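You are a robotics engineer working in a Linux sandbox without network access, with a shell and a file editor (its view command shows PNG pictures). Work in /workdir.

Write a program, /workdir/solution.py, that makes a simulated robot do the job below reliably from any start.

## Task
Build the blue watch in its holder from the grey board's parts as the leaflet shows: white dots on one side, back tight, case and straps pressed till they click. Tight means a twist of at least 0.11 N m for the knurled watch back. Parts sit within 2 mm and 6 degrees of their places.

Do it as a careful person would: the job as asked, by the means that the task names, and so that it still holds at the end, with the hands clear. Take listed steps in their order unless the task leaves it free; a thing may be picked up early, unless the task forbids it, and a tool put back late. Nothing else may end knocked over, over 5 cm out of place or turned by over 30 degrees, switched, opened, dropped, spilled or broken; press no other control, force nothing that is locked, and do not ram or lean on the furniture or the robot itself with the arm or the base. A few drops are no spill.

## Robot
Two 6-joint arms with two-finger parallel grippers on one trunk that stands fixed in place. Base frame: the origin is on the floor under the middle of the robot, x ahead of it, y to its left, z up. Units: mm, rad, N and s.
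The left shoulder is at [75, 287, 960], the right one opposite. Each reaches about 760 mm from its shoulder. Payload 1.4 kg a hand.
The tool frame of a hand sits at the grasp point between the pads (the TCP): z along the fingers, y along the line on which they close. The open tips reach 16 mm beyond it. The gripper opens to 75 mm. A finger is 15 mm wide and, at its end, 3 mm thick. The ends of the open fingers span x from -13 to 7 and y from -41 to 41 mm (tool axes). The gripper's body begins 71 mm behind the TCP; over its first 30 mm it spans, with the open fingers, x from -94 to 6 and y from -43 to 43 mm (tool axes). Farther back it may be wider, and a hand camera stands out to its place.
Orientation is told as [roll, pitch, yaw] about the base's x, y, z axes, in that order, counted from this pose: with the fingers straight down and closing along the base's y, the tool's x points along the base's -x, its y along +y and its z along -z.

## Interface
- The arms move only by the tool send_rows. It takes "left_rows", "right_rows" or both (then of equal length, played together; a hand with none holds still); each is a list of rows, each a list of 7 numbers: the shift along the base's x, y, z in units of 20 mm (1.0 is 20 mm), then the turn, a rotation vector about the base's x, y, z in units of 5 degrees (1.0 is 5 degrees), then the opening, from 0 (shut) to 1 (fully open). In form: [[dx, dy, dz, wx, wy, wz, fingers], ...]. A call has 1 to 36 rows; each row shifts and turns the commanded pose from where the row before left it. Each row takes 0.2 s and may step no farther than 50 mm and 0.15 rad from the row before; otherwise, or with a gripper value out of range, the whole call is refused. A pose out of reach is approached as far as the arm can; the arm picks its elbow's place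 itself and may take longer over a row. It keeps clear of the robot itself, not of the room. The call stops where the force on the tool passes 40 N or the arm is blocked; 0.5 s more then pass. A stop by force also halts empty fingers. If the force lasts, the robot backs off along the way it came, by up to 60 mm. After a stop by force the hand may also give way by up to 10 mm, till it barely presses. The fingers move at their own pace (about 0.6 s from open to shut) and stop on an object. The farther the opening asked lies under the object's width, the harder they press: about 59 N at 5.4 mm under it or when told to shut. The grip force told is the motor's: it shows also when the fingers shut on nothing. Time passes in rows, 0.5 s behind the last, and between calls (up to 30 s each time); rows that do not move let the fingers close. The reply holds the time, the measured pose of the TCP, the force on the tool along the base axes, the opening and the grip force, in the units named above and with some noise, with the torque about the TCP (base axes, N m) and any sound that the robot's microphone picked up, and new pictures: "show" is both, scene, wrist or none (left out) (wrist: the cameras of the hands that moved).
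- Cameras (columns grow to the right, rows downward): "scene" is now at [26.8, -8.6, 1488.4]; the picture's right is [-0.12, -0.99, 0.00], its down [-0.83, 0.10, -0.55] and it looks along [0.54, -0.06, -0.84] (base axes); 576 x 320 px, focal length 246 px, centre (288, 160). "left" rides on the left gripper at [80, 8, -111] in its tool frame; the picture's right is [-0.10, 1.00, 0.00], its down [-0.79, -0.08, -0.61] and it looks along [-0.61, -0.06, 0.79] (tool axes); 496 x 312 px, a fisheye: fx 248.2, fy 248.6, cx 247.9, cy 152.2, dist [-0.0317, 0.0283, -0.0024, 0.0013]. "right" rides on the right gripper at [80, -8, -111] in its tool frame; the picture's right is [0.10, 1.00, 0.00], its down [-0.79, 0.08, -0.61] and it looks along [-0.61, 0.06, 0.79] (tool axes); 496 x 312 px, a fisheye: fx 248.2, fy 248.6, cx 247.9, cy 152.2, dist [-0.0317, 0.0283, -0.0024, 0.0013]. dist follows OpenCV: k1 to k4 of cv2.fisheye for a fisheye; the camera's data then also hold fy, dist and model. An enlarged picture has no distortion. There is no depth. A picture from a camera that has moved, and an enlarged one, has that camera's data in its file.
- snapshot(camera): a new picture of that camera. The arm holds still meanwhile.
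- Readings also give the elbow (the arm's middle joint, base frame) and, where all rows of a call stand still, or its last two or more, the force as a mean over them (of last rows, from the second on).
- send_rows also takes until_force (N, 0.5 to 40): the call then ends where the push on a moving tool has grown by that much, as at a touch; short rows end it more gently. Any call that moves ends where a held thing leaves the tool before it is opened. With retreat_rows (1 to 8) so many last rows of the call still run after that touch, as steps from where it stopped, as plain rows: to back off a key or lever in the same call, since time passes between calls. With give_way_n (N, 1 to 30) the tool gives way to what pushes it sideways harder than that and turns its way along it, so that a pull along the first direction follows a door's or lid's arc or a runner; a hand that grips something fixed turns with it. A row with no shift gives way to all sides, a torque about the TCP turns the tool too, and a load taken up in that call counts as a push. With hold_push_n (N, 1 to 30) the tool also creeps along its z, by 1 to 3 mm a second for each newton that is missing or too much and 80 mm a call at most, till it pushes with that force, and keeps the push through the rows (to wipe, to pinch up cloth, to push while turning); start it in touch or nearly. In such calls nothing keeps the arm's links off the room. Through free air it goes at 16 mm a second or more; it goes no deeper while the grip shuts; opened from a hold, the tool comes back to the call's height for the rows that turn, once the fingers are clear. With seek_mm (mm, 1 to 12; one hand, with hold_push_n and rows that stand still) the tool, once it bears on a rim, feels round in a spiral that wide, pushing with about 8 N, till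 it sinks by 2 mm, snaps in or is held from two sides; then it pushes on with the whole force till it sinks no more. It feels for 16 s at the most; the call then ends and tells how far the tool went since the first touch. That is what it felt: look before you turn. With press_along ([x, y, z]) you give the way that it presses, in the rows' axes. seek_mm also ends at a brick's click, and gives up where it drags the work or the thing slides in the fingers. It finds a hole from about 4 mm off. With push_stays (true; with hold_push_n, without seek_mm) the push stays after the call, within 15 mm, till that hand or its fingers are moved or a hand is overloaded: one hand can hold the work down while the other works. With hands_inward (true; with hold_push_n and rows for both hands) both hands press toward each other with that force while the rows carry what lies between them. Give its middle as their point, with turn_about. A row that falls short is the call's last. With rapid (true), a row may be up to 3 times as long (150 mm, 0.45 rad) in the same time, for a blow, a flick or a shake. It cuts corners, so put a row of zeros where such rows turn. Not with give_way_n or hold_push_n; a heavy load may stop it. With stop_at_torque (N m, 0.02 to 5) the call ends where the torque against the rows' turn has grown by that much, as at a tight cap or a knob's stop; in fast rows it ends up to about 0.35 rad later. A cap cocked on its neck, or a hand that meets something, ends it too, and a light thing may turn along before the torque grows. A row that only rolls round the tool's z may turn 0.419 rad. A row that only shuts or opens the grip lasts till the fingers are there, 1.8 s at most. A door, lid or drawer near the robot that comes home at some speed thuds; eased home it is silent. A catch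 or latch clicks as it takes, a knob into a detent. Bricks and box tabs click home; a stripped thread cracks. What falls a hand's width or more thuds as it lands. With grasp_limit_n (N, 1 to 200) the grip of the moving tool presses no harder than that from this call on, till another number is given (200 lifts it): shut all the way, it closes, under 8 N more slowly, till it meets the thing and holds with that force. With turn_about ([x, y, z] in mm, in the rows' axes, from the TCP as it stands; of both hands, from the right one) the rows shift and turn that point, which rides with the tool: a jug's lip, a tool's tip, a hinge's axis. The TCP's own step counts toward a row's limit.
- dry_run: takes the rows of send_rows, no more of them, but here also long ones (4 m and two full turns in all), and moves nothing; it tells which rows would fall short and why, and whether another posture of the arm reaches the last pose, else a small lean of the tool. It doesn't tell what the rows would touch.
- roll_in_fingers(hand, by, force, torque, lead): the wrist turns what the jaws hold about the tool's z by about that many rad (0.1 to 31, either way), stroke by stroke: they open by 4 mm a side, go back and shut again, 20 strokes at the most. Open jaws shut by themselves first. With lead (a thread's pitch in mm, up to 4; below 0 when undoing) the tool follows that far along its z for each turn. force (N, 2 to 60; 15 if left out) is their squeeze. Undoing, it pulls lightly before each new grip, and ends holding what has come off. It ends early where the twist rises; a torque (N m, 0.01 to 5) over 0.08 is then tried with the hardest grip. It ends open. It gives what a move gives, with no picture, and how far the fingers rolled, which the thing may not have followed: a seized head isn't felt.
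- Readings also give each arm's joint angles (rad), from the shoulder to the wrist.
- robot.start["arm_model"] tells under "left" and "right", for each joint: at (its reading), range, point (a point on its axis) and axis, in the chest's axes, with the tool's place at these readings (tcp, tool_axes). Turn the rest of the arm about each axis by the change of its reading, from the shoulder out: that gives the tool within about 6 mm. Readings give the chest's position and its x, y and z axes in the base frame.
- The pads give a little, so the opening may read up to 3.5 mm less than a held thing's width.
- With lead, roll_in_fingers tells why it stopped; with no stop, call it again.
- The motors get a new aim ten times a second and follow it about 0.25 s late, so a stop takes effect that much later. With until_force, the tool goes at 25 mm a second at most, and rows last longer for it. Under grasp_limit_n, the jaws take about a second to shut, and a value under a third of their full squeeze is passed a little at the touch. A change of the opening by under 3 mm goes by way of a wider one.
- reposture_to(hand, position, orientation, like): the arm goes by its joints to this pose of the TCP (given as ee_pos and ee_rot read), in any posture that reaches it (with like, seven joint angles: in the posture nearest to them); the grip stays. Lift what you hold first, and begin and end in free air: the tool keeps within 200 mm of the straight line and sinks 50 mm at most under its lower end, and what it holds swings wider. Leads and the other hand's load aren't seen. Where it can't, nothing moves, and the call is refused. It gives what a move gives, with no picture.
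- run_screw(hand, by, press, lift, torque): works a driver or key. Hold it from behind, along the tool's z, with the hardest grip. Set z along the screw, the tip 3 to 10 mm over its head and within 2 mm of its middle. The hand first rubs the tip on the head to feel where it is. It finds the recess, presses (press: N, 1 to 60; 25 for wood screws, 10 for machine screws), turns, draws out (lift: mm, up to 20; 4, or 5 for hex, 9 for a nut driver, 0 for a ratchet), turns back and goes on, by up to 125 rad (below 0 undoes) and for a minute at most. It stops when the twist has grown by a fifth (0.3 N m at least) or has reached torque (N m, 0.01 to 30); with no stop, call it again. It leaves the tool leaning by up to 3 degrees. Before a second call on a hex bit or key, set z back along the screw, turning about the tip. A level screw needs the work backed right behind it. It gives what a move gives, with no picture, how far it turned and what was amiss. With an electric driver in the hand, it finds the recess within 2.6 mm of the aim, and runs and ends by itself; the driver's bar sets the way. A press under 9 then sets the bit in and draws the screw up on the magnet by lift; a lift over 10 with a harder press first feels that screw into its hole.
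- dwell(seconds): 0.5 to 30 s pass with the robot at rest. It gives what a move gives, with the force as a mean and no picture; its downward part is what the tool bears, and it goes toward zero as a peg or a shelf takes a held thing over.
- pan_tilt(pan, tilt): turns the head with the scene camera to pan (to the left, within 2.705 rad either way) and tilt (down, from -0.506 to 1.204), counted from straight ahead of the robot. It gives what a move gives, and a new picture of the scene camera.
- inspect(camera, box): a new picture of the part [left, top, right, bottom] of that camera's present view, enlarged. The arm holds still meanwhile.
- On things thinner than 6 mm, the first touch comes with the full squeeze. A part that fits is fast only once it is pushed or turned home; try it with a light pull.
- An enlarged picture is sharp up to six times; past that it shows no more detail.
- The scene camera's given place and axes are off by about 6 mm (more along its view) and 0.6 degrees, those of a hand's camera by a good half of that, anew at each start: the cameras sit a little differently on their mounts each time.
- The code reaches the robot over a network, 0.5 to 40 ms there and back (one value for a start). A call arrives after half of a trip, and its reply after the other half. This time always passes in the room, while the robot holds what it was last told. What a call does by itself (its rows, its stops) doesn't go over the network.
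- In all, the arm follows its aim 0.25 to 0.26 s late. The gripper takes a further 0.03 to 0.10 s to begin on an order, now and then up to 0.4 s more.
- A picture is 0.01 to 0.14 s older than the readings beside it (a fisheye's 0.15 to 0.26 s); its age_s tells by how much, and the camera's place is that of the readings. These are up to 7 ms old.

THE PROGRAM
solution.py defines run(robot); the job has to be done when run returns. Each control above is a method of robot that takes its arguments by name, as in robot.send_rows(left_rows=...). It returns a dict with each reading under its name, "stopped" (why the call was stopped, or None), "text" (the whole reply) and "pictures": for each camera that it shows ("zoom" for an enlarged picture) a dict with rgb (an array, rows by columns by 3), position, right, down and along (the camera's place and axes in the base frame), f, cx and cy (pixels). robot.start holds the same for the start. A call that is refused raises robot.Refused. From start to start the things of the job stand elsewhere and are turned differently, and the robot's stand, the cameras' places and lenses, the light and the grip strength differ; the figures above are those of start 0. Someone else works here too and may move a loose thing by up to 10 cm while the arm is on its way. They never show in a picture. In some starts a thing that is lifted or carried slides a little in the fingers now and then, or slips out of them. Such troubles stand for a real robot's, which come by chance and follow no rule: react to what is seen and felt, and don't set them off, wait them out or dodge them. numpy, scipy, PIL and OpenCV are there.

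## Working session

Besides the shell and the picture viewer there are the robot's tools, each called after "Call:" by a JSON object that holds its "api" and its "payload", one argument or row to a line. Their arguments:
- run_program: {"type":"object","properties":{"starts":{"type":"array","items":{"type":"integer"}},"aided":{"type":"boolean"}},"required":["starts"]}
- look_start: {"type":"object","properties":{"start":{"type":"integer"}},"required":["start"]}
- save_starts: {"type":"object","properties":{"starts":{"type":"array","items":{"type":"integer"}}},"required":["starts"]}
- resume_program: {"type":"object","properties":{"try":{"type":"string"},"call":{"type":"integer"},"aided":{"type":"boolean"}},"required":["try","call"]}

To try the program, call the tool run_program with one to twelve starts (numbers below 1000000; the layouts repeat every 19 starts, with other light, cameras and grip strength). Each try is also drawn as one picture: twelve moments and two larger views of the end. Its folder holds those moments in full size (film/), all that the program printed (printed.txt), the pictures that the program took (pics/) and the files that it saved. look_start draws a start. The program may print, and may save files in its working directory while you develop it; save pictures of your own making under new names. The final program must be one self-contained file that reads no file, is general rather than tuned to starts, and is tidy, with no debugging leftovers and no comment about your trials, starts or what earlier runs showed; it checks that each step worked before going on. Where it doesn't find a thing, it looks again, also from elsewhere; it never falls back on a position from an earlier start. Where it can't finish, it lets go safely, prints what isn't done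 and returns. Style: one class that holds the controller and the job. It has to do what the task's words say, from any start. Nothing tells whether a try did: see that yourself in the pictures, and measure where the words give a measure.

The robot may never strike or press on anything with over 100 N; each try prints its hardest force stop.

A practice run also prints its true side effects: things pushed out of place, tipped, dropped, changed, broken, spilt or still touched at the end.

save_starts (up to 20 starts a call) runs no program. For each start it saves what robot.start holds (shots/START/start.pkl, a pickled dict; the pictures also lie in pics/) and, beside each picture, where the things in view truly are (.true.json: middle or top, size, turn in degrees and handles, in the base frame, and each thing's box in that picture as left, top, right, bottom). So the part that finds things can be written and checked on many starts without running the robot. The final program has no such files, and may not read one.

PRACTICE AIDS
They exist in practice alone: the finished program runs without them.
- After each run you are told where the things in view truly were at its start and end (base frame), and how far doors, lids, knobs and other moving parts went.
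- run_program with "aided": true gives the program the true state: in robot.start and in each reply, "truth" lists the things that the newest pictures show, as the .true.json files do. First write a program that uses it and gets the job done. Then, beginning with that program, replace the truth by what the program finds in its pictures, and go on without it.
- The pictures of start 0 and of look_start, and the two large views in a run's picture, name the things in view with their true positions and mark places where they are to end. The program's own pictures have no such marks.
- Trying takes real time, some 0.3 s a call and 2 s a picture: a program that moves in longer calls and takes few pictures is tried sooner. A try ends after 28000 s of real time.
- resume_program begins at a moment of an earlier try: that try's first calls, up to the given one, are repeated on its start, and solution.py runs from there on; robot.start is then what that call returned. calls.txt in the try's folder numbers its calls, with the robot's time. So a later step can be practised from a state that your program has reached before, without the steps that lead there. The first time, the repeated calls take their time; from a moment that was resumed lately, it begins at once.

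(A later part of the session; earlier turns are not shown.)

```bash
cd /workdir && cat src/d_job.py
```

```text
# ----------------------------------------------------------------------------------- the job

def part(kind, width, tips, home, seat, entry, play, proud=0.0, press=None, grip=0.0, middle=0.0, turns=range(0, 360, 15)):
    """How a part is handled.

    kind: whether it 'lies' in the open, is 'sunk' in the case, 'clicks' or 'screws' home.
    width: between the fingers. tips: height of the fingertips over its underside. home: its rest
    on the board. seat: its pose in the holder. entry: the height over the seat at which it, or
    the fingers, meet the watch. play: how far off it may be let go. proud: how high it stands
    till it is pressed or screwed home. press: the height, the opening and the angles at which the
    fingertips press it. grip, middle: where along its y the left and the right hand take it. turns: the
    angles from which it can be taken.
    """
    return SimpleNamespace(kind=kind, width=width, tips=tips, home=home and pose((*home, 14)), seat=seat, entry=entry,
                           play=play, proud=proud, press=press, grip=grip, middle=middle, turns=turns)


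STRAP = dict(entry=4.7, play=0.35, proud=1.4, press=(4.4, 13.0, [-90]), grip=-2.5, turns=(90, 270))
PARTS = {
    'bezel': part('lies', 42, 1.0, (55.5, 85), pose((0, 0, 13.44)), entry=3.5, play=0.8),
    'case': part('clicks', 40.3, 6.5, None, pose((0, 0, 15.15)), entry=3.8, play=0.5, proud=1.7, press=(11.9, 35.0, [-90]),
                 turns=[a + b for a in (90, 270) for b in range(-40, 41, 10)]),
    'display': part('sunk', 35, 1.5, (55.5, -85), pose((0, 0, 16.1)), entry=10.6, play=0.45, press=(8.2, 17.0, [-10, -30])),
    'ring': part('sunk', 35, 2.0, (-11.5, 85), pose((0, 0, 20.25)), entry=6.3, play=0.6, press=(4.2, 28.5, [-90])),
    'back': part('screws', 41.8, 2.8, (-11.5, 10), pose((0, 0, 24.71)), entry=3.6, play=0.45, proud=1.1,
                 press=(7.0, 24.0, [-90])),
    'buckle strap': part('clicks', 20, 0.8, (-12, -40), pose((0, -32.07, 21.15)), middle=-34, **STRAP),
    'holed strap': part('clicks', 20, 0.8, (-62, 20), pose((0, 32.07, 21.15), 180), middle=-45, **STRAP),
}
TWIST = 0.2                         # N m asked for the back
STROKE, STROKE_LEAN = 190, -15      # of the hand on the back; this lean puts the wrist right over it
HANDS = {'left': 'holder', 'right': 'board'}                            # what each arm takes its bearings from
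PARKED = {'left': pose((260, 500, 980), 0, -10) @ DOWN, 'right': pose((220, -530, 980), -40, -10) @ DOWN}
TABLE = 780.0
FEET = {'holder': 1.7, 'board': 0.0}                                    # heights of their frames over the table
TABLE_IN_FRONT = 90.0               # from the holder's middle to the table's edge
CARRY_HEIGHT = TABLE + 80           # of the TCP: clear of all that lies about, yet so low that a slip does no harm
RESERVE = 8.0                       # an arm that is nearer to its full stretch follows badly
FULL_OPENING, SPARE = 75.0, 11.0    # the widest opening, and how much wider than a part the fingers go
TOUCH, HARDEST_PRESS = 6.0, 28.0    # N; the first is more than the joints' friction shows
DIRECT = 6.0                        # the cost of a grasp under which the left hand takes a part itself
SWING = np.array([0.05, 0.06, 0.1, 0.1, 0.1, 0.12])                     # how far each joint turns in one row
STICTION = np.array([0.004, 0.009, 0.006, 0.006, 0.006, 0.005])         # how far each joint may trail its command
JOINT_SCATTER = np.array([0.004, 0.002, 0.002, 0.0015, 0.0015, 0.002])  # the first joint also has play
ARM_DOUBT = np.array([8.0, 8.0, 15.0])                                  # how far off an arm may be, away from its bearings
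LYING_FLAT = (10, 10, 0.3, 0.2, 0.2, 10)
HAND_BODY = np.vstack([lattice([-94, -44, 6], [-43, 0, 43], [-71, -101]), lattice([60, 105], [-25, 25], [-90, -130])])


def hand_points(width):
    """Points on the fingers, the gripper's body and its camera."""
    tips = np.vstack([FINGER_SECTIONS[0] + share * (FINGER_SECTIONS[1] - FINGER_SECTIONS[0]) for share in (0, 0.25, 0.5, 1)])
    return np.vstack([*on_fingers(np.vstack([tips, (tips[:2] + tips[2:4]) / 2]), width), HAND_BODY])


def grasp(name, along, turn, lean):
    """The tool's pose on a part. It leans about the line on which the fingers close, one corner lowest."""
    contact = np.clip(0.6 - lean / 4, -3.5, 4.8)
    low_corner = max((6 - contact) * -np.sin(np.radians(lean)), (contact + 4.8) * np.sin(np.radians(lean)))
    return pose((0, along, PARTS[name].tips + low_corner), turn, lean) @ DOWN @ pose((-contact, 0, -16))


def best_change(miss, slopes):
    """The joint change that takes a miss under 1 most surely, given that a joint which moves at all jumps."""
    best = np.inf, None
    for used in lattice(*[(0, 1)] * 6)[1:]:
        change = np.linalg.lstsq(slopes * used, miss, rcond=None)[0] * used
        scatter = used * (JOINT_SCATTER ** 2 + np.maximum(0.004 - np.abs(change), 0) ** 2)
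        left = norm(miss - slopes @ change)
        best = min(best, (left ** 2 + scatter @ (slopes ** 2).sum(0) + 1000 * (left > 0.9), change), key=lambda found: found[0])
    return best[1]


class WatchBuilder:
    """The controller of both arms and the job that they do."""

    def __init__(self, robot):
        self.robot, self.reply = robot, robot.start
        self.errors = {hand: NO_ERROR for hand in HANDS}            # how each tool stands off its readings
        self.mounts = {hand: inv(self.reading(hand)) @ camera_pose(robot.start['pictures'][hand]) for hand in HANDS}
        self.leads = {hand: np.zeros(6) for hand in HANDS}          # where each joint's command lies within its stiction
        self.lags = {hand: np.zeros(6) for hand in HANDS}           # what each joint has fallen behind since it swung free
        self.openings = {hand: FULL_OPENING for hand in HANDS}
        self.scene_picture = robot.start['pictures']['scene']
        self.edge = None                                            # x of the table's front edge
        self.places = {}                                            # poses of the things that lie about
        self.built = []                                             # the parts put into the holder
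        self.case_shift = np.eye(4)                                 # how the case lies off its seat
        self.held = None                                            # the hand, its part and that part's pose in it
        self.misses = []                                            # tool poses at which a grip has failed
        self.clicked = False                                        # whether the newest part was heard to click

    # ---- moving

    def call(self, control, **arguments):
        reply = getattr(self.robot, control)(**arguments)
        self.clicked |= any(word in str(reply.get('heard')) for word in ('snap', 'click'))
        if control != 'inspect':
            self.reply = reply
        return reply

    def reading(self, hand):
        """The tool's pose as read. The joint angles tell its turn more finely than its own reading does."""
        side, angles = 1 if hand == 'right' else -1, np.delete(self.reply[hand + '_joint angles'], 2)
        tool = forward(hand, (angles - (0, 0, 0, 0, np.pi / 2, 0)) * (side, 1, 1, 1, -side, -side))
        tool[:3, 3] = self.reply[hand + '_ee_pos']
        return tool

    def joints(self, hand):
        return inverse(hand, self.reading(hand))[0]

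    def joints_for(self, hand, tool):
        return inverse(hand, tool, self.errors[hand], RESERVE)[0]

    def tool(self, hand, q=None):
        """The tool's true pose as reckoned, now or at other joint angles."""
        return forward(hand, self.joints(hand) if q is None else q, self.errors[hand])

    def push(self, hand):
        """The force with which the tool bears down."""
        return self.reply[hand + '_wrist_force'][2]

    def touching(self, hand):
        return norm(np.multiply(self.reply[hand + '_wrist_force'], (0.7, 0.7, 1))) > TOUCH

    def correct(self, hand, change):
        """Takes up that the tool truly stands off its reckoned pose by a change."""
        q, true = self.joints(hand), change @ self.tool(hand)
        self.errors[hand] = least_squares(lambda error: difference(true, forward(hand, q, error)), self.errors[hand], method='lm').x

    def send(self, hand, steps, **feeling):
        """Sends steps (shifts and rotation vectors) as rows, and raises if they fail or the held part is lost."""
        rows = [[*(step[:3] / 20), *(np.degrees(step[3:]) / 5), self.openings[hand] / FULL_OPENING] for step in steps]
        for first in range(0, len(rows), 36):
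            self.call('send_rows', show='none', **{hand + '_rows': np.array(rows[first:first + 36]).tolist()}, **feeling)
            stop = self.reply['stopped']
            if stop:
                self.lags[hand] = np.zeros(6)
            if self.held and self.held.hand == hand and self.reply[hand + '_width'] < PARTS[self.held.name].width - 8:
                name, self.held = self.held.name, None
                raise RuntimeError(f'the {name} slipped out of the {hand} hand')
            if stop and not feeling and (self.held or 'left the tool' not in stop):
                raise RuntimeError(f'the {hand} arm was {stop}')

    def follow(self, hand, path, pace=25.0, still=2, **feeling):
        """Moves through joint angles. The command keeps the lead over the arm that it has now."""
        steps, last = [], forward(hand, self.joints(hand))
        for q in path:
            goal = forward(hand, q)
            step = difference(goal, last)
            count = int(max(norm(step[:3]) / pace, norm(step[3:]) / 0.13)) + 1
            steps, last = steps + [step / count] * count, goal
        self.send(hand, steps + [np.zeros(6)] * still, **feeling)
        if not self.reply['stopped']:
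            trail = path[-1] - self.joints(hand)
            self.leads[hand] = np.clip(self.leads[hand] + trail, -STICTION, STICTION)
            self.lags[hand] = self.lags[hand] + trail

    def move(self, hand, goal, pace=25.0, still=2):
        self.follow(hand, [self.joints_for(hand, goal)], pace, still)

    def relax(self, hand):
        """Takes back what the command has run ahead of an arm that bears on something."""
        if self.push(hand) > TOUCH / 2 or self.touching(hand):
            self.follow(hand, [self.joints(hand) - self.lags[hand]], pace=10, still=1)

    def rise(self, hand, height):
        """Goes straight up till the TCP is at least at a height."""
        self.relax(hand)
        start = self.tool(hand)
        for _ in range(4):
            if self.tool(hand)[2, 3] > height - 4:
                return
            self.move(hand, raised(start, height - start[2, 3]), pace=12, still=1)

    def travel(self, hand, goal):
        """Rises clear of the things, swings over by the joints and sinks to the goal."""
        self.rise(hand, CARRY_HEIGHT)
        q0, q1 = self.joints(hand), self.joints_for(hand, raised(goal, max(CARRY_HEIGHT - goal[2, 3], 0)))
        start, above = self.tool(hand), self.tool(hand, q1)
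        path = []
        for share in np.linspace(0, 1, int((np.abs(q1 - q0) / SWING).max()) + 2)[1:]:
            between = self.tool(hand, q0 + share * (q1 - q0))
            lowest = start[2, 3] + share * (above[2, 3] - start[2, 3])
            path.append(self.joints_for(hand, self.clear_of_leaflet(raised(between, max(lowest - between[2, 3], 0)))))
        self.follow(hand, path + [q1])
        self.lags[hand] = np.zeros(6)
        self.settle(hand, above, 3, 4)
        if above[2, 3] > goal[2, 3] + 1:
            self.settle(hand, goal, 2.5, 2.5)

    def clear_of_leaflet(self, tool):
        """A pose drawn back toward the robot as far as keeps the hand well away from the standing leaflet."""
        if 'leaflet' not in self.places:
            return tool
        points = apply(inv(self.places['leaflet']) @ tool, hand_points(FULL_OPENING))
        beside = np.maximum(np.abs(points[:, 1]) - SHAPES['leaflet'].high[1] - 35, 0)
        return pose((-1.2 * max((65 - points[:, 2] - 2.5 * beside).max(), 0), 0, 0)) @ tool

    def settle(self, hand, goal, sideways, upright, degrees=1.5, point=(0, 0, 16), above=0.0, floor=0.0, tries=25):
        """Corrects the command until a point of the tool rests within the tolerances of its goal.

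        The joints stick and then jump, so each step moves only those that promise a gain. With a
        height above, the point stops that much short, on the arc by which the shoulder alone
        would bring it down to the goal. Where the point dips under a floor or the hand touches
        something, it is left there.
        """
        at = pose(point)
        scale = 1 / np.r_[sideways, sideways, upright, np.radians(degrees) * np.ones(3)]
        for count in range(tries + 1):
            q = self.joints(hand)
            now = self.tool(hand) @ at
            slopes = np.array([difference(self.tool(hand, q + step) @ at, now) * 1000 for step in np.eye(6) / 1000]).T
            miss = difference(goal @ at, now)
            if above:
                arc = slopes[:, 1] / slopes[2, 1] - np.eye(6)[2]
                miss, slopes = miss - arc * miss[2] + np.eye(6)[2] * above, slopes - np.outer(arc, slopes[2])
            miss, slopes = miss * scale, slopes * scale[:, None]
            there = max(norm(miss[:2]), abs(miss[2]), norm(miss[3:])) < 1
            if there or count == tries or count and now[2, 3] < floor or self.touching(hand):
                return there
            change = best_change(miss, slopes)
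            if np.abs(change).max() > 0.06:
                change = self.joints_for(hand, raised(goal, above)) - q
            way, lead = np.sign(change), self.leads[hand]
            slack = np.maximum(0.6 * STICTION - way * lead, 0)
            self.follow(hand, [q + way * (slack + np.maximum(np.abs(change) - 0.003, 0.0015))], pace=8, still=1)

    def set_fingers(self, hand, opening):
        self.openings[hand] = opening
        self.send(hand, [np.zeros(6)] * 3)

    def park(self, hand):
        if norm(self.tool(hand)[:3, 3] - PARKED[hand][:3, 3]) > 30:
            self.rise(hand, CARRY_HEIGHT + 40)
            self.travel(hand, PARKED[hand])

    # ---- looking

    def scene_view(self, centre, width):
        """The scene camera's enlarged picture, so many of its pixels wide, around a point."""
        whole = self.scene_picture
        size = np.array(whole['rgb'].shape[1::-1])
        x, y, z = apply(inv(camera_pose(whole)), np.array([centre], float))[0]
        extent = size * width / size[0]
        corner = np.clip(np.array([whole['cx'], whole['cy']]) + whole['f'] * np.array([x, y]) / z - extent / 2, 0, size - extent)
        picture = self.call('inspect', camera='scene', box=np.r_[corner, corner + extent].tolist())['pictures']['zoom']
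        return make_view(picture, camera_pose(picture), 15)

    def hand_view(self, hand, centre, radius, masked=True):
        """A hand camera's enlarged picture of a ball around a point."""
< truncated lines 254-493 >
...at(name, [-90])
        turns = [0] if SHAPES[name].turns else spec.turns
        return np.vstack([pose(yaw=turn) @ tools for turn in turns]), np.tile(cost, len(turns))

    def relays(self, name):
        """Free poses for a part on the table, and what it costs to get it from each into the left hand."""
        rows = lattice(self.edge + np.array([22, 30, 45, 65, 90]), [self.places['board'][1, 3] - 210, *spread(180, 20)],
                       range(0, 360, 15))
        spots = np.array([pose((x, y, TABLE), yaw) for x, y, yaw in rows]) @ pose((0, -PARTS[name].middle, 0))
        outline = apply(spots, thinned(SHAPES[name].edges[:, :3], 80))
        room, brink = self.clearance(outline, (name,)), outline[..., 0].min(-1) - self.edge
        free = (room > 11) & (brink > 0)
        spots, cost = spots[free], (4 * ramp(room, 30, 11) ** 2 + 4 * ramp(brink, 20, 0) ** 2)[free]
        tools, grasp_cost = self.grasps('left', name)
        direct = cost + (grasp_cost + self.strain('left', spots[:, None] @ tools)).min(1)
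        tools, grasp_cost = self.grasps('right', name)
        strain = self.strain('right', spots[:, None] @ tools)
        regrasped = cost + 8 + (grasp_cost + strain + (strain + direct[:, None]).min(0)).min(1)
        return spots, np.minimum(np.minimum(direct, regrasped), cost + 60)

    def plan(self, hand, name):
        """The best grasp on a part where it lies, and its cost."""
        tools, cost = self.grasps(hand, name)
        goals = self.places[name] @ tools
        cost = cost + self.strain(hand, goals) + self.crowding(name, goals)
        for missed in self.misses:
            cost += 12 * (np.abs(goals[:, :3, 1] @ missed[:3, 1]) > 0.94) * (norm(goals[:, :3, 3] - missed[:3, 3], axis=1) < 20)
        if hand == 'right' and cost.min() < np.inf:
            tools, cost = tools[cost < np.inf], cost[cost < np.inf]
            spots, onward = self.relays(name)
            cost += (onward[:, None] + self.strain(hand, spots[:, None] @ tools)).min(0)
        return tools[cost.argmin()], cost.min()

    # ---- handling

    def grip(self, hand, name, goal):
        """Shuts the fingers if the hand has got to its goal, and tells whether they hold the part."""
        self.relax(hand)
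        if norm((goal - self.tool(hand))[:3, 3]) < 3.5:
            self.set_fingers(hand, 0.0)
            if abs(self.reply[hand + '_width'] - PARTS[name].width + 1.5) < 3:
                return True
            self.set_fingers(hand, PARTS[name].width + SPARE)
        return False

    def take(self, hand, name):
        """Grips a lying part and lifts it."""
        self.openings[hand], bearings = PARTS[name].width + SPARE, self.errors[hand]
        for height, reach in ((45, 25), (14, 8)):
            tool, cost = self.plan(hand, name)
            if cost == np.inf:
                raise RuntimeError(f'the {hand} hand cannot get at the {name}')
            self.travel(hand, raised(self.places[name] @ tool, height))
            self.see(hand, name, reach)
        goal = self.places[name] @ tool
        self.settle(hand, raised(goal, 4), 1.2, 2)
        self.settle(hand, goal, 1.0, 0.8)
        if not self.grip(hand, name, goal):
            self.misses.append(goal)
            raise RuntimeError(f'the {hand} hand missed the {name}')
        where = inv(self.tool(hand)) @ self.places.pop(name)
        centred = pose((0, -where[1, 3], 0)) @ where
        if not SHAPES[name].turns:
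            centred = centred @ pose(yaw=yaw_of(inv(centred) @ DOWN) + 90)
        self.held = SimpleNamespace(hand=hand, name=name, pose=centred)
        self.rise(hand, CARRY_HEIGHT)
        self.errors[hand] = bearings

    def let_go(self):
        hand, name, where = self.held.hand, self.held.name, self.tool(self.held.hand) @ self.held.pose
        self.held = None
        self.set_fingers(hand, PARTS[name].width + SPARE - 2)
        return where

    def put_down(self):
        """Sets the held part on the table, feeling for it, and takes the hand out of the way."""
        hand, name = self.held.hand, self.held.name
        spots, cost = self.relays(name)
        tools = spots @ inv(self.held.pose)
        spot = spots[(cost + self.strain(hand, tools) + self.crowding(name, tools)).argmin()]
        self.travel(hand, raised(spot, 30) @ inv(self.held.pose))
        self.see_held(self.hand_view(hand, (self.tool(hand) @ self.held.pose)[:3, 3], SHAPES[name].size))
        self.settle(hand, raised(spot, 12) @ inv(self.held.pose), 2, 3)
        for _ in range(8):
            before = self.tool(hand)
            self.move(hand, raised(before, -5), pace=3, still=1)
            if before[2, 3] - self.tool(hand)[2, 3] < 2 and self.push(hand) > 0.6 * TOUCH:
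                break
        self.relax(hand)
        where = self.let_go()
        self.places[name] = pose((*where[:2, 3], TABLE), yaw_of(where))
        self.park(hand)
        self.spot_near(name, self.scene_view(spot[:3, 3], 40 + SHAPES[name].size * 1.4), self.places[name], 15)

    def fetch(self, name):
        """Gets a part into the left hand, by way of the right one where that is needed."""
        if name not in self.places:
            raise RuntimeError(f'the {name} is not to be seen')
        for _ in range(3):
            cost = self.plan('left', name)[1]
            if cost < DIRECT or cost < self.plan('right', name)[1] + 8:
                break
            self.park('left')
            self.take('right', name)
            self.put_down()
        self.take('left', name)

    # ---- building

    def entry(self):
        """The height over its seat at which the held part, or the fingers around it, meet the watch."""
        spec = PARTS[self.held.name]
        tips = apply(inv(self.held.pose), on_fingers(FINGER_SECTIONS[0], spec.width))[..., 2].min()
        if tips < -3.5:
            raise RuntimeError(f'the {self.held.name} has slid in the fingers')
        return spec.entry + (max(0.3 - tips, 0) if spec.kind == 'sunk' else 0)

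    def drop_in(self, name):
        """Brings the held part to rest just over what guides it into its seat, and lets it go."""
        spec, self.clicked = PARTS[name], False
        degrees = np.array([2.3, 2.3, 1.8 if SHAPES[name].turns else 10])
        self.travel('left', raised(self.seat(name), spec.entry + 14) @ inv(self.held.pose))
        self.see_watch(name, 15)
        gap = 2.3
        catching = self.seat(name)[2, 3] + spec.entry if spec.kind == 'screws' else 0.0    # a thread takes hold down there
        for count in range(16):
            play, height = spec.play + 0.04 * count, self.entry() + gap
            limits = (0.8 * play, 1.3, degrees) if count else (1.2, 1.5, 0.8)
            goal = raised(self.seat(name), height if count else height + 1) @ inv(self.held.pose)
            if not self.settle('left', goal, *limits, self.held.pose[:3, 3], floor=catching, tries=12):
                gap = min(gap + 0.4, 3.5)
            self.see_watch(name, 5)
            where = self.tool('left') @ self.held.pose
            miss = difference(where, self.seat(name))
            aimed = norm(miss[:2]) < play and miss[2] < height + 2.2 and norm(np.degrees(miss[3:]) / degrees) < 1.1
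            if aimed or self.clicked or where[2, 3] < catching and norm(miss[:2]) < 1.2:
                self.relax('left')
                self.let_go()
                self.built.append(name)
                return
            if self.touching('left'):
                self.rise('left', self.tool('left')[2, 3] + 10)
        raise RuntimeError(f'the {name} does not come to rest over its seat')

    def examine(self, name, degrees):
        """Looks from two sides at a part that was put in, and tells its pose and whether that is its seat."""
        thing, spec, views = SHAPES[name], PARTS[name], []
        self.rise('left', CARRY_HEIGHT)
        self.openings['left'] = 65.0
        for yaw, back in ((-20, 35), (-90, 0)):
            over = self.places['holder'] @ pose(spec.seat[:3, 3] * (1, 0.5, 0) + (0, 0, 62), yaw)
            self.travel('left', over @ pose((-back, 0, 0), pitch=-5) @ DOWN)
            views.append(self.see_watch(name, 12))
        seat = self.seat(name)
        others, yaws = self.hiding(seat, name), spread(20, 10) if thing.turns and spec.kind == 'sunk' else [0]
        guesses = [seat @ pose((0, 0, z), yaw) for z in {0.0, spec.proud} for yaw in yaws]
        seated, score = search(views, thing, guesses, 1.5, (1, 1, 1, 1, 1, 2), others, 1)
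        guesses = [seat @ pose((0, 0, z), yaw, pitch, roll)
                   for z in (2, 5, 8) for yaw in yaws for pitch in spread(8, 8) for roll in spread(8, 8)]
        where, score = better((seated, score + 0.03), search(views, thing, guesses, 8, (2, 2, 2, 4, 4, 4), others))
        if score < 1.15:
            self.built.remove(name)
            raise RuntimeError(f'the {name} is not to be seen in the holder')
        miss = difference(where, seat)
        right = norm(miss[:2]) < 1.9 and miss[2] < spec.proud + 1.2 and norm(miss[3:5]) < 0.06 and abs(miss[5]) < np.radians(degrees)
        if right and name == 'case':
            self.note_case(where)
        return where, right

    def press(self, name, height, force):
        """Presses with the fingertips on a part that stands so high over its seat, up to a force or a click.

        Only the shoulder turns, which leaves the other joints stuck where they were aimed.
        """
        spec = PARTS[name]
        top, self.openings['left'], turns = spec.press
        tools, cost = self.at_seat(name, turns)
        tool = raised(tools[cost.argmin()], top + height - spec.tips)
        self.travel('left', raised(self.seat(name) @ tool, 9))
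        for _ in range(2):
            self.see_watch(name, 8)
            self.settle('left', self.seat(name) @ tool, 0.6, 2, above=4)
        for _ in range(28):
            if self.clicked or self.push('left') > force:
                break
            self.follow('left', [self.joints('left') + (0, 0.008, 0, 0, 0, 0)], still=1)

    def nudge(self, name, where, force):
        """Presses on a part that lies askew in the case, wriggles it toward its low side and turns it true."""
        miss, downhill = difference(where, self.seat(name)), where[:2, 2]
        self.press(name, miss[2] + 10 * norm(downhill), force)
        start, centre, tilted = self.tool('left'), pose(where[:3, 3]), tilt_of(where) > 2
        shift = 4 * downhill / norm(downhill) if tilted else -miss[:2]
        for turn in (7, -7, 0) if tilted else (0, 0):
            self.move('left', centre @ pose((*shift, 0), turn - np.degrees(miss[5])) @ inv(centre) @ start, pace=1.5)

    def stroke(self):
        """Grips the back and turns it, bearing down on it, till the twist rises; tells the angle turned."""
        bearing = np.degrees(np.arctan2(*(self.seat('back')[:3, 3] - ARM_BASE['left'])[1::-1]))
        tool = pose((0, 0, 3.6), bearing + STROKE / 2 - yaw_of(self.seat('back')), STROKE_LEAN) @ DOWN @ pose((-1.5, 0, -16))
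        self.openings['left'] = PARTS['back'].width + SPARE
        self.travel('left', raised(self.seat('back') @ tool, 14))
        self.see_watch('back', 12)
        self.settle('left', raised(self.seat('back') @ tool, 3), 1, 1.5)
        self.see_watch('back', 5)
        self.settle('left', self.seat('back') @ tool, 0.7, 0.8, 1.0)
        if not self.grip('left', 'back', self.seat('back') @ tool):
            raise RuntimeError('the left hand missed the back')
        start, centre = self.tool('left'), pose(self.seat('back')[:3, 3])
        path = [self.joints_for('left', centre @ pose(yaw=-turn) @ inv(centre) @ start) for turn in np.linspace(0, STROKE, 34)]
        self.follow('left', path, still=1, hold_push_n=3, press_along=[0, 0, -1], stop_at_torque=TWIST)
        turned, stop = (yaw_of(start @ inv(self.tool('left'))) + 60) % 360 - 60, str(self.reply['stopped'])
        self.openings['left'] = PARTS['back'].width + SPARE
        self.move('left', raised(self.tool('left'), 20), pace=5)
        return turned if 'torque' in stop else STROKE

    def screw(self):
        """Turns the back till the twist has ended two strokes running at their start, or till the fingers must be slipping."""
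        turns = []
        while sum(turns) < 7 * STROKE and len(turns) < 14 and (len(turns) < 2 or max(turns[-2:]) > 15):
            turns.append(self.stroke())

    def mount(self, name):
        """Does one step of the leaflet, going on from where an earlier attempt at it ended."""
        spec, fastened = PARTS[name], False
        for count in range(9):
            if name not in self.built:
                self.fetch(name)
                self.drop_in(name)
                fastened = False
            if spec.kind == 'clicks' and self.clicked:
                return
            where, right = self.examine(name, 1.8 + 0.3 * count if spec.kind == 'sunk' else 5)
            miss = difference(where, self.seat(name))
            if right and (not spec.proud or fastened and miss[2] < 0.15 + 0.07 * count):
                return
            if right and spec.kind == 'clicks':
                self.press(name, spec.proud, HARDEST_PRESS)
            elif right:
                self.screw()
            elif spec.kind in ('sunk', 'screws') and norm(miss[:2]) < 6:
                self.nudge(name, where, TOUCH + 5 * (count % 3) * (tilt_of(where) > 2))
            else:
                self.built.remove(name)
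                self.places[name] = where
            fastened = right
            self.relax('left')
        raise RuntimeError(f'the {name} does not go home')

    def take_stock(self):
        """Frees the hands, and finds the things and the arms' true poses anew."""
        self.survey()
        if self.held:
            self.put_down()
        for hand in HANDS:
            self.calibrate(hand)
        self.spot_on_rests()
        for name in PARTS:
            if name not in self.built and name not in self.places:
                self.spot(name)

    def withdraw(self):
        """Puts down what is still held and takes both hands away."""
        for _ in range(3):
            try:
                if self.held:
                    self.put_down()
                for hand in HANDS:
                    self.park(hand)
                return
            except (RuntimeError, self.robot.Refused) as mishap:
                print(f'While withdrawing, {mishap}.')

    def build(self):
        todo = list(PARTS)
        for _ in range(10):
            try:
                self.take_stock()
                while todo:
                    self.mount(todo[0])
                    todo.pop(0)
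                break
            except (RuntimeError, self.robot.Refused) as mishap:
                print(f'Looking again, since {mishap}.')
        self.withdraw()
        print(f'Not done: {", ".join(todo)}.' if todo else 'The watch is built.')


def run(robot):
    WatchBuilder(robot).build()
```

```bash
cd /workdir && cat hooks.py && cat x0.py && cat mk.sh && cat ed.py
```

```text
# ============ dev hooks
import pickle, os, time, sys, traceback, builtins
np.set_printoptions(suppress=True, linewidth=200, precision=2)
LOG = open('dev.txt', 'w'); NPIC = [0]; TRUTH = {}; DEEP = False; T0 = time.time()
def log(*a): builtins.print(*a, file=LOG, flush=True)
MISHAPS = [0, 3]; LIMIT = [2500]
class Abort(Exception): pass
def print(*a):
    builtins.print(*a); log('PRINT', *a); MISHAPS[0] += a[0].startswith('Looking')
    if MISHAPS[0] >= MISHAPS[1]: raise Abort
def fmt(M): return f'{M[:3, 3].round(2)} rpy{Rotation.from_matrix(M[:3, :3]).as_euler("xyz", degrees=True).round(1)}'
def draw(view, thing, where, others, col=(0, 255, 0)):
    if not hasattr(view, 'im'): view.im = np.clip(255 * (view.image / 255.)**.8, 0, 255).astype('u1'); NPIC[0] += 1; view.n = NPIC[0]; view.rec = []
    e = thing.edges[unhidden(view, thing, where, thing.edges[:, :3], others)]
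    uv = project(view, apply(inv(view.camera) @ where, e[:, :3]))
    for u in uv[in_picture(view, uv)]: cv2.circle(view.im, tuple(np.round(u * 16).astype(int)), 6, col, -1, cv2.LINE_AA, 4)
    os.makedirs('v', exist_ok=True); cv2.imwrite(f'v/{view.n:03}.jpg', view.im[:, :, ::-1], [1, 92])
NAMES = {id(v): k for k, v in SHAPES.items()}
_search = search
def search(views, thing, guesses, reach, doubt, others=(), tries=3):
    t = time.time(); where, score = _search(views, thing, guesses, reach, doubt, others, tries); t = time.time() - t
    for view in views:
        draw(view, thing, where, others, (0, 255, 0) if NAMES.get(id(thing)) not in ('holder', 'board') else (255, 0, 255))
        view.rec.append(dict(name=NAMES.get(id(thing)), where=where, camera=view.camera.copy(), guesses=guesses, reach=reach, doubt=doubt, tries=tries, score=score, others=[(NAMES.get(id(o)), w) for o, w in others]))
        pickle.dump(dict(image=view.image.astype('u1'), f=view.f, centre=view.centre, clear=view.clear, rec=view.rec), open(f'v/{view.n:03}.pkl', 'wb'))
    log(f'   {[v.n for v in views]} search {NAMES.get(id(thing))} n={len(guesses)} r={reach} score {score:.2f} {fmt(where)} moved {(where - guesses[len(guesses) // 2])[:3, 3].round(2)} {t:.1f}s')
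    return where, score
_finger_shift = finger_shift
def finger_shift(*a): r = _finger_shift(*a); log('   fingers', r[0], round(r[1], 2)); return r
class Spy:
    def __init__(s, robot): s.r = robot; s.start = robot.start; s.Refused = robot.Refused; s.n = 0
    def __getattr__(s, k):
        def f(**kw):
            o = getattr(s.r, k)(**kw); s.n += 1
            if (o.get('t') or 0) > LIMIT[0]: raise Abort
            for t in o.get('truth') or []:
                if isinstance(t, dict): TRUTH[t['name']] = (s.n, t.get('centre'), t.get('yaw'), t.get('tilt'))
            snd = {a: b for a, b in o.items() if not a.startswith(('left_', 'right_', 'chest', 'head pan', 'left joints', 'right joints')) and a not in ('stopped', 'text', 't', 'pictures', 'truth')}
            if k in ('inspect', 'snapshot') and 'heard' not in o: return o
            snd = {a[:40]: str(b)[:90] for a, b in snd.items()}
            if 'stop_at_torque' in kw: log('  twist', o['left_ft_torque'], o['left_width'], o['left_grasp_force'])
            if o.get('stopped') or snd or k not in ('send_rows', 'inspect', 'pan_tilt'): log(f'  call {s.n} {k} t={o.get("t")}', 'stopped:', str(o.get('stopped'))[:120], snd, o.get('left_wrist_force'))
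            return o
        return f
TN = {'holder': 'watch holder', 'board': 'watch kit board', 'bezel': 'orange bezel', 'case': 'blue watch case', 'display': 'round display board', 'ring': 'yellow retaining ring', 'back': 'knurled watch back', 'buckle strap': 'buckle strap', 'holed strap': 'holed strap'}
def traced(name):
    f = getattr(WatchBuilder, name)
    def g(self, *a, **k):
        n0 = self.robot.n
        if name not in ('settle', 'see_watch', 'let_go', 'plan'): log(f'{name}', *[x if isinstance(x, str) else round(x, 1) for x in a if isinstance(x, (str, int, float))], f'@call {n0} t={self.reply["t"]} real {time.time() - T0:.0f}')
        if name == 'let_go': t0 = self.tool(self.held.hand); hand = self.held.hand; log('  release', fmt(t0 @ self.held.pose), 'F', self.push(hand))
        r = f(self, *a, **k)
        if name == 'let_go': log('  moved in release', (difference(self.tool(hand), t0) * [1, 1, 1, 57, 57, 57]).round(1))
        if name == 'see_watch': log('  seen', rel(self, a[0]) if self.held else '', 'case', fmt(self.case_shift))
        if name == 'settle' and a[2] < 1.6 and self.robot.n > n0: at = pose(a[5] if len(a) > 5 else (0, 0, 16)); log(f'  settle {r} in {self.robot.n - n0}: miss {difference(a[1] @ at, self.tool(a[0]) @ at) * [1, 1, 1, 57, 57, 57]} F {self.push(a[0])}')
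        if name == 'take': log('  held', fmt(self.held.pose), 'w', self.reply[self.held.hand + '_width'], self.reply[self.held.hand + '_grasp_force'], 'tool', fmt(self.tool(self.held.hand) @ DOWN), 'true', TRUTH.get(TN[a[1]]))
        if name == 'calibrate': log('  errors', self.errors[a[0]] * [1, 1, 1, 57.3, 57.3, 57.3], 'mount', self.mounts[a[0]][:3, 3])
        if name == 'stroke': log('  turned', round(r), {k: TRUTH.get(TN[k], [0])[1:] for k in ('holder', 'case', 'display', 'back')})
        if name in ('screw', 'withdraw', 'mount'): log('  TRUTH', {k: TRUTH.get(TN[k]) for k in ['holder'] + self.built})
        if name == 'plan': log('  plan', a[0], round(r[1], 1))
        if name == 'examine': log('  RESULT', r[1], (difference(r[0], self.seat(a[0])) * [1, 1, 1, 57, 57, 57]).round(1), 'true', TRUTH.get(TN[a[0]]))
        if name in ('press', 'nudge'):
            if DEEP: self.send('left', [np.zeros(6)] * 2); self.see_watch(a[0], 8)
            log('  clicked', self.clicked, 'F', self.reply['left_wrist_force'], 'tip', fmt(inv(self.seat(a[0])) @ self.tool('left') @ pose((.6, 0, 16)) @ DOWN))
        return r
    setattr(WatchBuilder, name, g)
for n in 'survey spot calibrate take put_down drop_in examine nudge see_watch settle let_go press screw stroke withdraw plan mount'.split(): traced(n)
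def rel(b, name):
    d = difference(b.tool('left') @ b.held.pose, b.seat(name)); return d * [1, 1, 1, 57.3, 57.3, 57.3]
def shot(b, tag, cam='left', centre=None, radius=45):
    c = b.places['holder'][:3, 3] + (0, 0, 20) if centre is None else centre
    v = b.scene_view(c, 96) if cam == 'scene' else b.hand_view(cam, c, radius)
    NPIC[0] += 1; os.makedirs('v', exist_ok=True); v.n = NPIC[0]; v.im = np.clip(255 * (v.image / 255.)**.7, 0, 255).astype('u1'); v.rec = [dict(name='holder', where=b.places['holder'], camera=v.camera.copy())]
    cv2.imwrite(f'v/{v.n:03}.jpg', v.im[:, :, ::-1], [1, 92]); pickle.dump(dict(image=v.image.astype('u1'), f=v.f, centre=v.centre, clear=v.clear, rec=v.rec), open(f'v/{v.n:03}.pkl', 'wb')); log(f'   [{v.n}] shot {tag}')
    return v
def views(b, tag, far=False):
    c = b.places['holder'][:3, 3] + (0, 0, 22); b.openings['left'] = 75.
    for yaw, lean, back, up in ((-90, 0, 0, 40), (-90, -30, 25, 50), (-10, -20, 15, 45), (60, -20, 15, 45), (60, 10, 0, 40)):
        b.travel('left', pose(c - back * pose(yaw=yaw)[:3, 0] + (0, 0, up), yaw, lean) @ DOWN); b.send('left', [np.zeros(6)] * 2)
        v = shot(b, tag, radius=105 if far else 55); b.register('left', 'holder', v, 12, 2.5)
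_follow = WatchBuilder.follow; JL = open('joints.txt', 'w')
def follow(self, hand, path, *a, **k):
    q = self.joints(hand); r0 = np.delete(self.reply[hand + '_joint angles'], 2); _follow(self, hand, path, *a, **k); r1 = np.delete(self.reply[hand + '_joint angles'], 2)
    builtins.print(self.robot.n, hand[0], *(f'{x * 1000:.1f}' for x in np.r_[path[-1] - q, (r1 - r0) * ([-1, 1, 1, 1, 1, 1] if hand == 'left' else [1, 1, 1, 1, -1, -1])]), *self.reply[hand + '_wrist_force'], *self.reply[hand + '_ee_pos'], file=JL, flush=True)
WatchBuilder.follow = follow
def run(robot):
    try: WatchBuilder(Spy(robot)).build()
    except Abort: builtins.print('dev abort'); log('ABORT')

#!/bin/bash
# ./mk.sh x.py : dev build ; ./mk.sh : final build
cd /workdir
if [ -n "$1" ]; then cat src/[a-z]_*.py hooks.py "$1" > solution.py; else cat src/[a-z]_*.py > solution.py; fi
python3 -m py_compile solution.py
def sub(path, old, new, n=1):
    path={'A':'src/a_geometry.py','B':'src/b_shapes.py','C':'src/c_vision.py','D':'src/d_job.py'}.get(path,path)
    s=open(path).read(); assert s.count(old)>=1, old; assert n==0 or s.count(old)==n, (old, s.count(old)); open(path,'w').write(s.replace(old,new))
```

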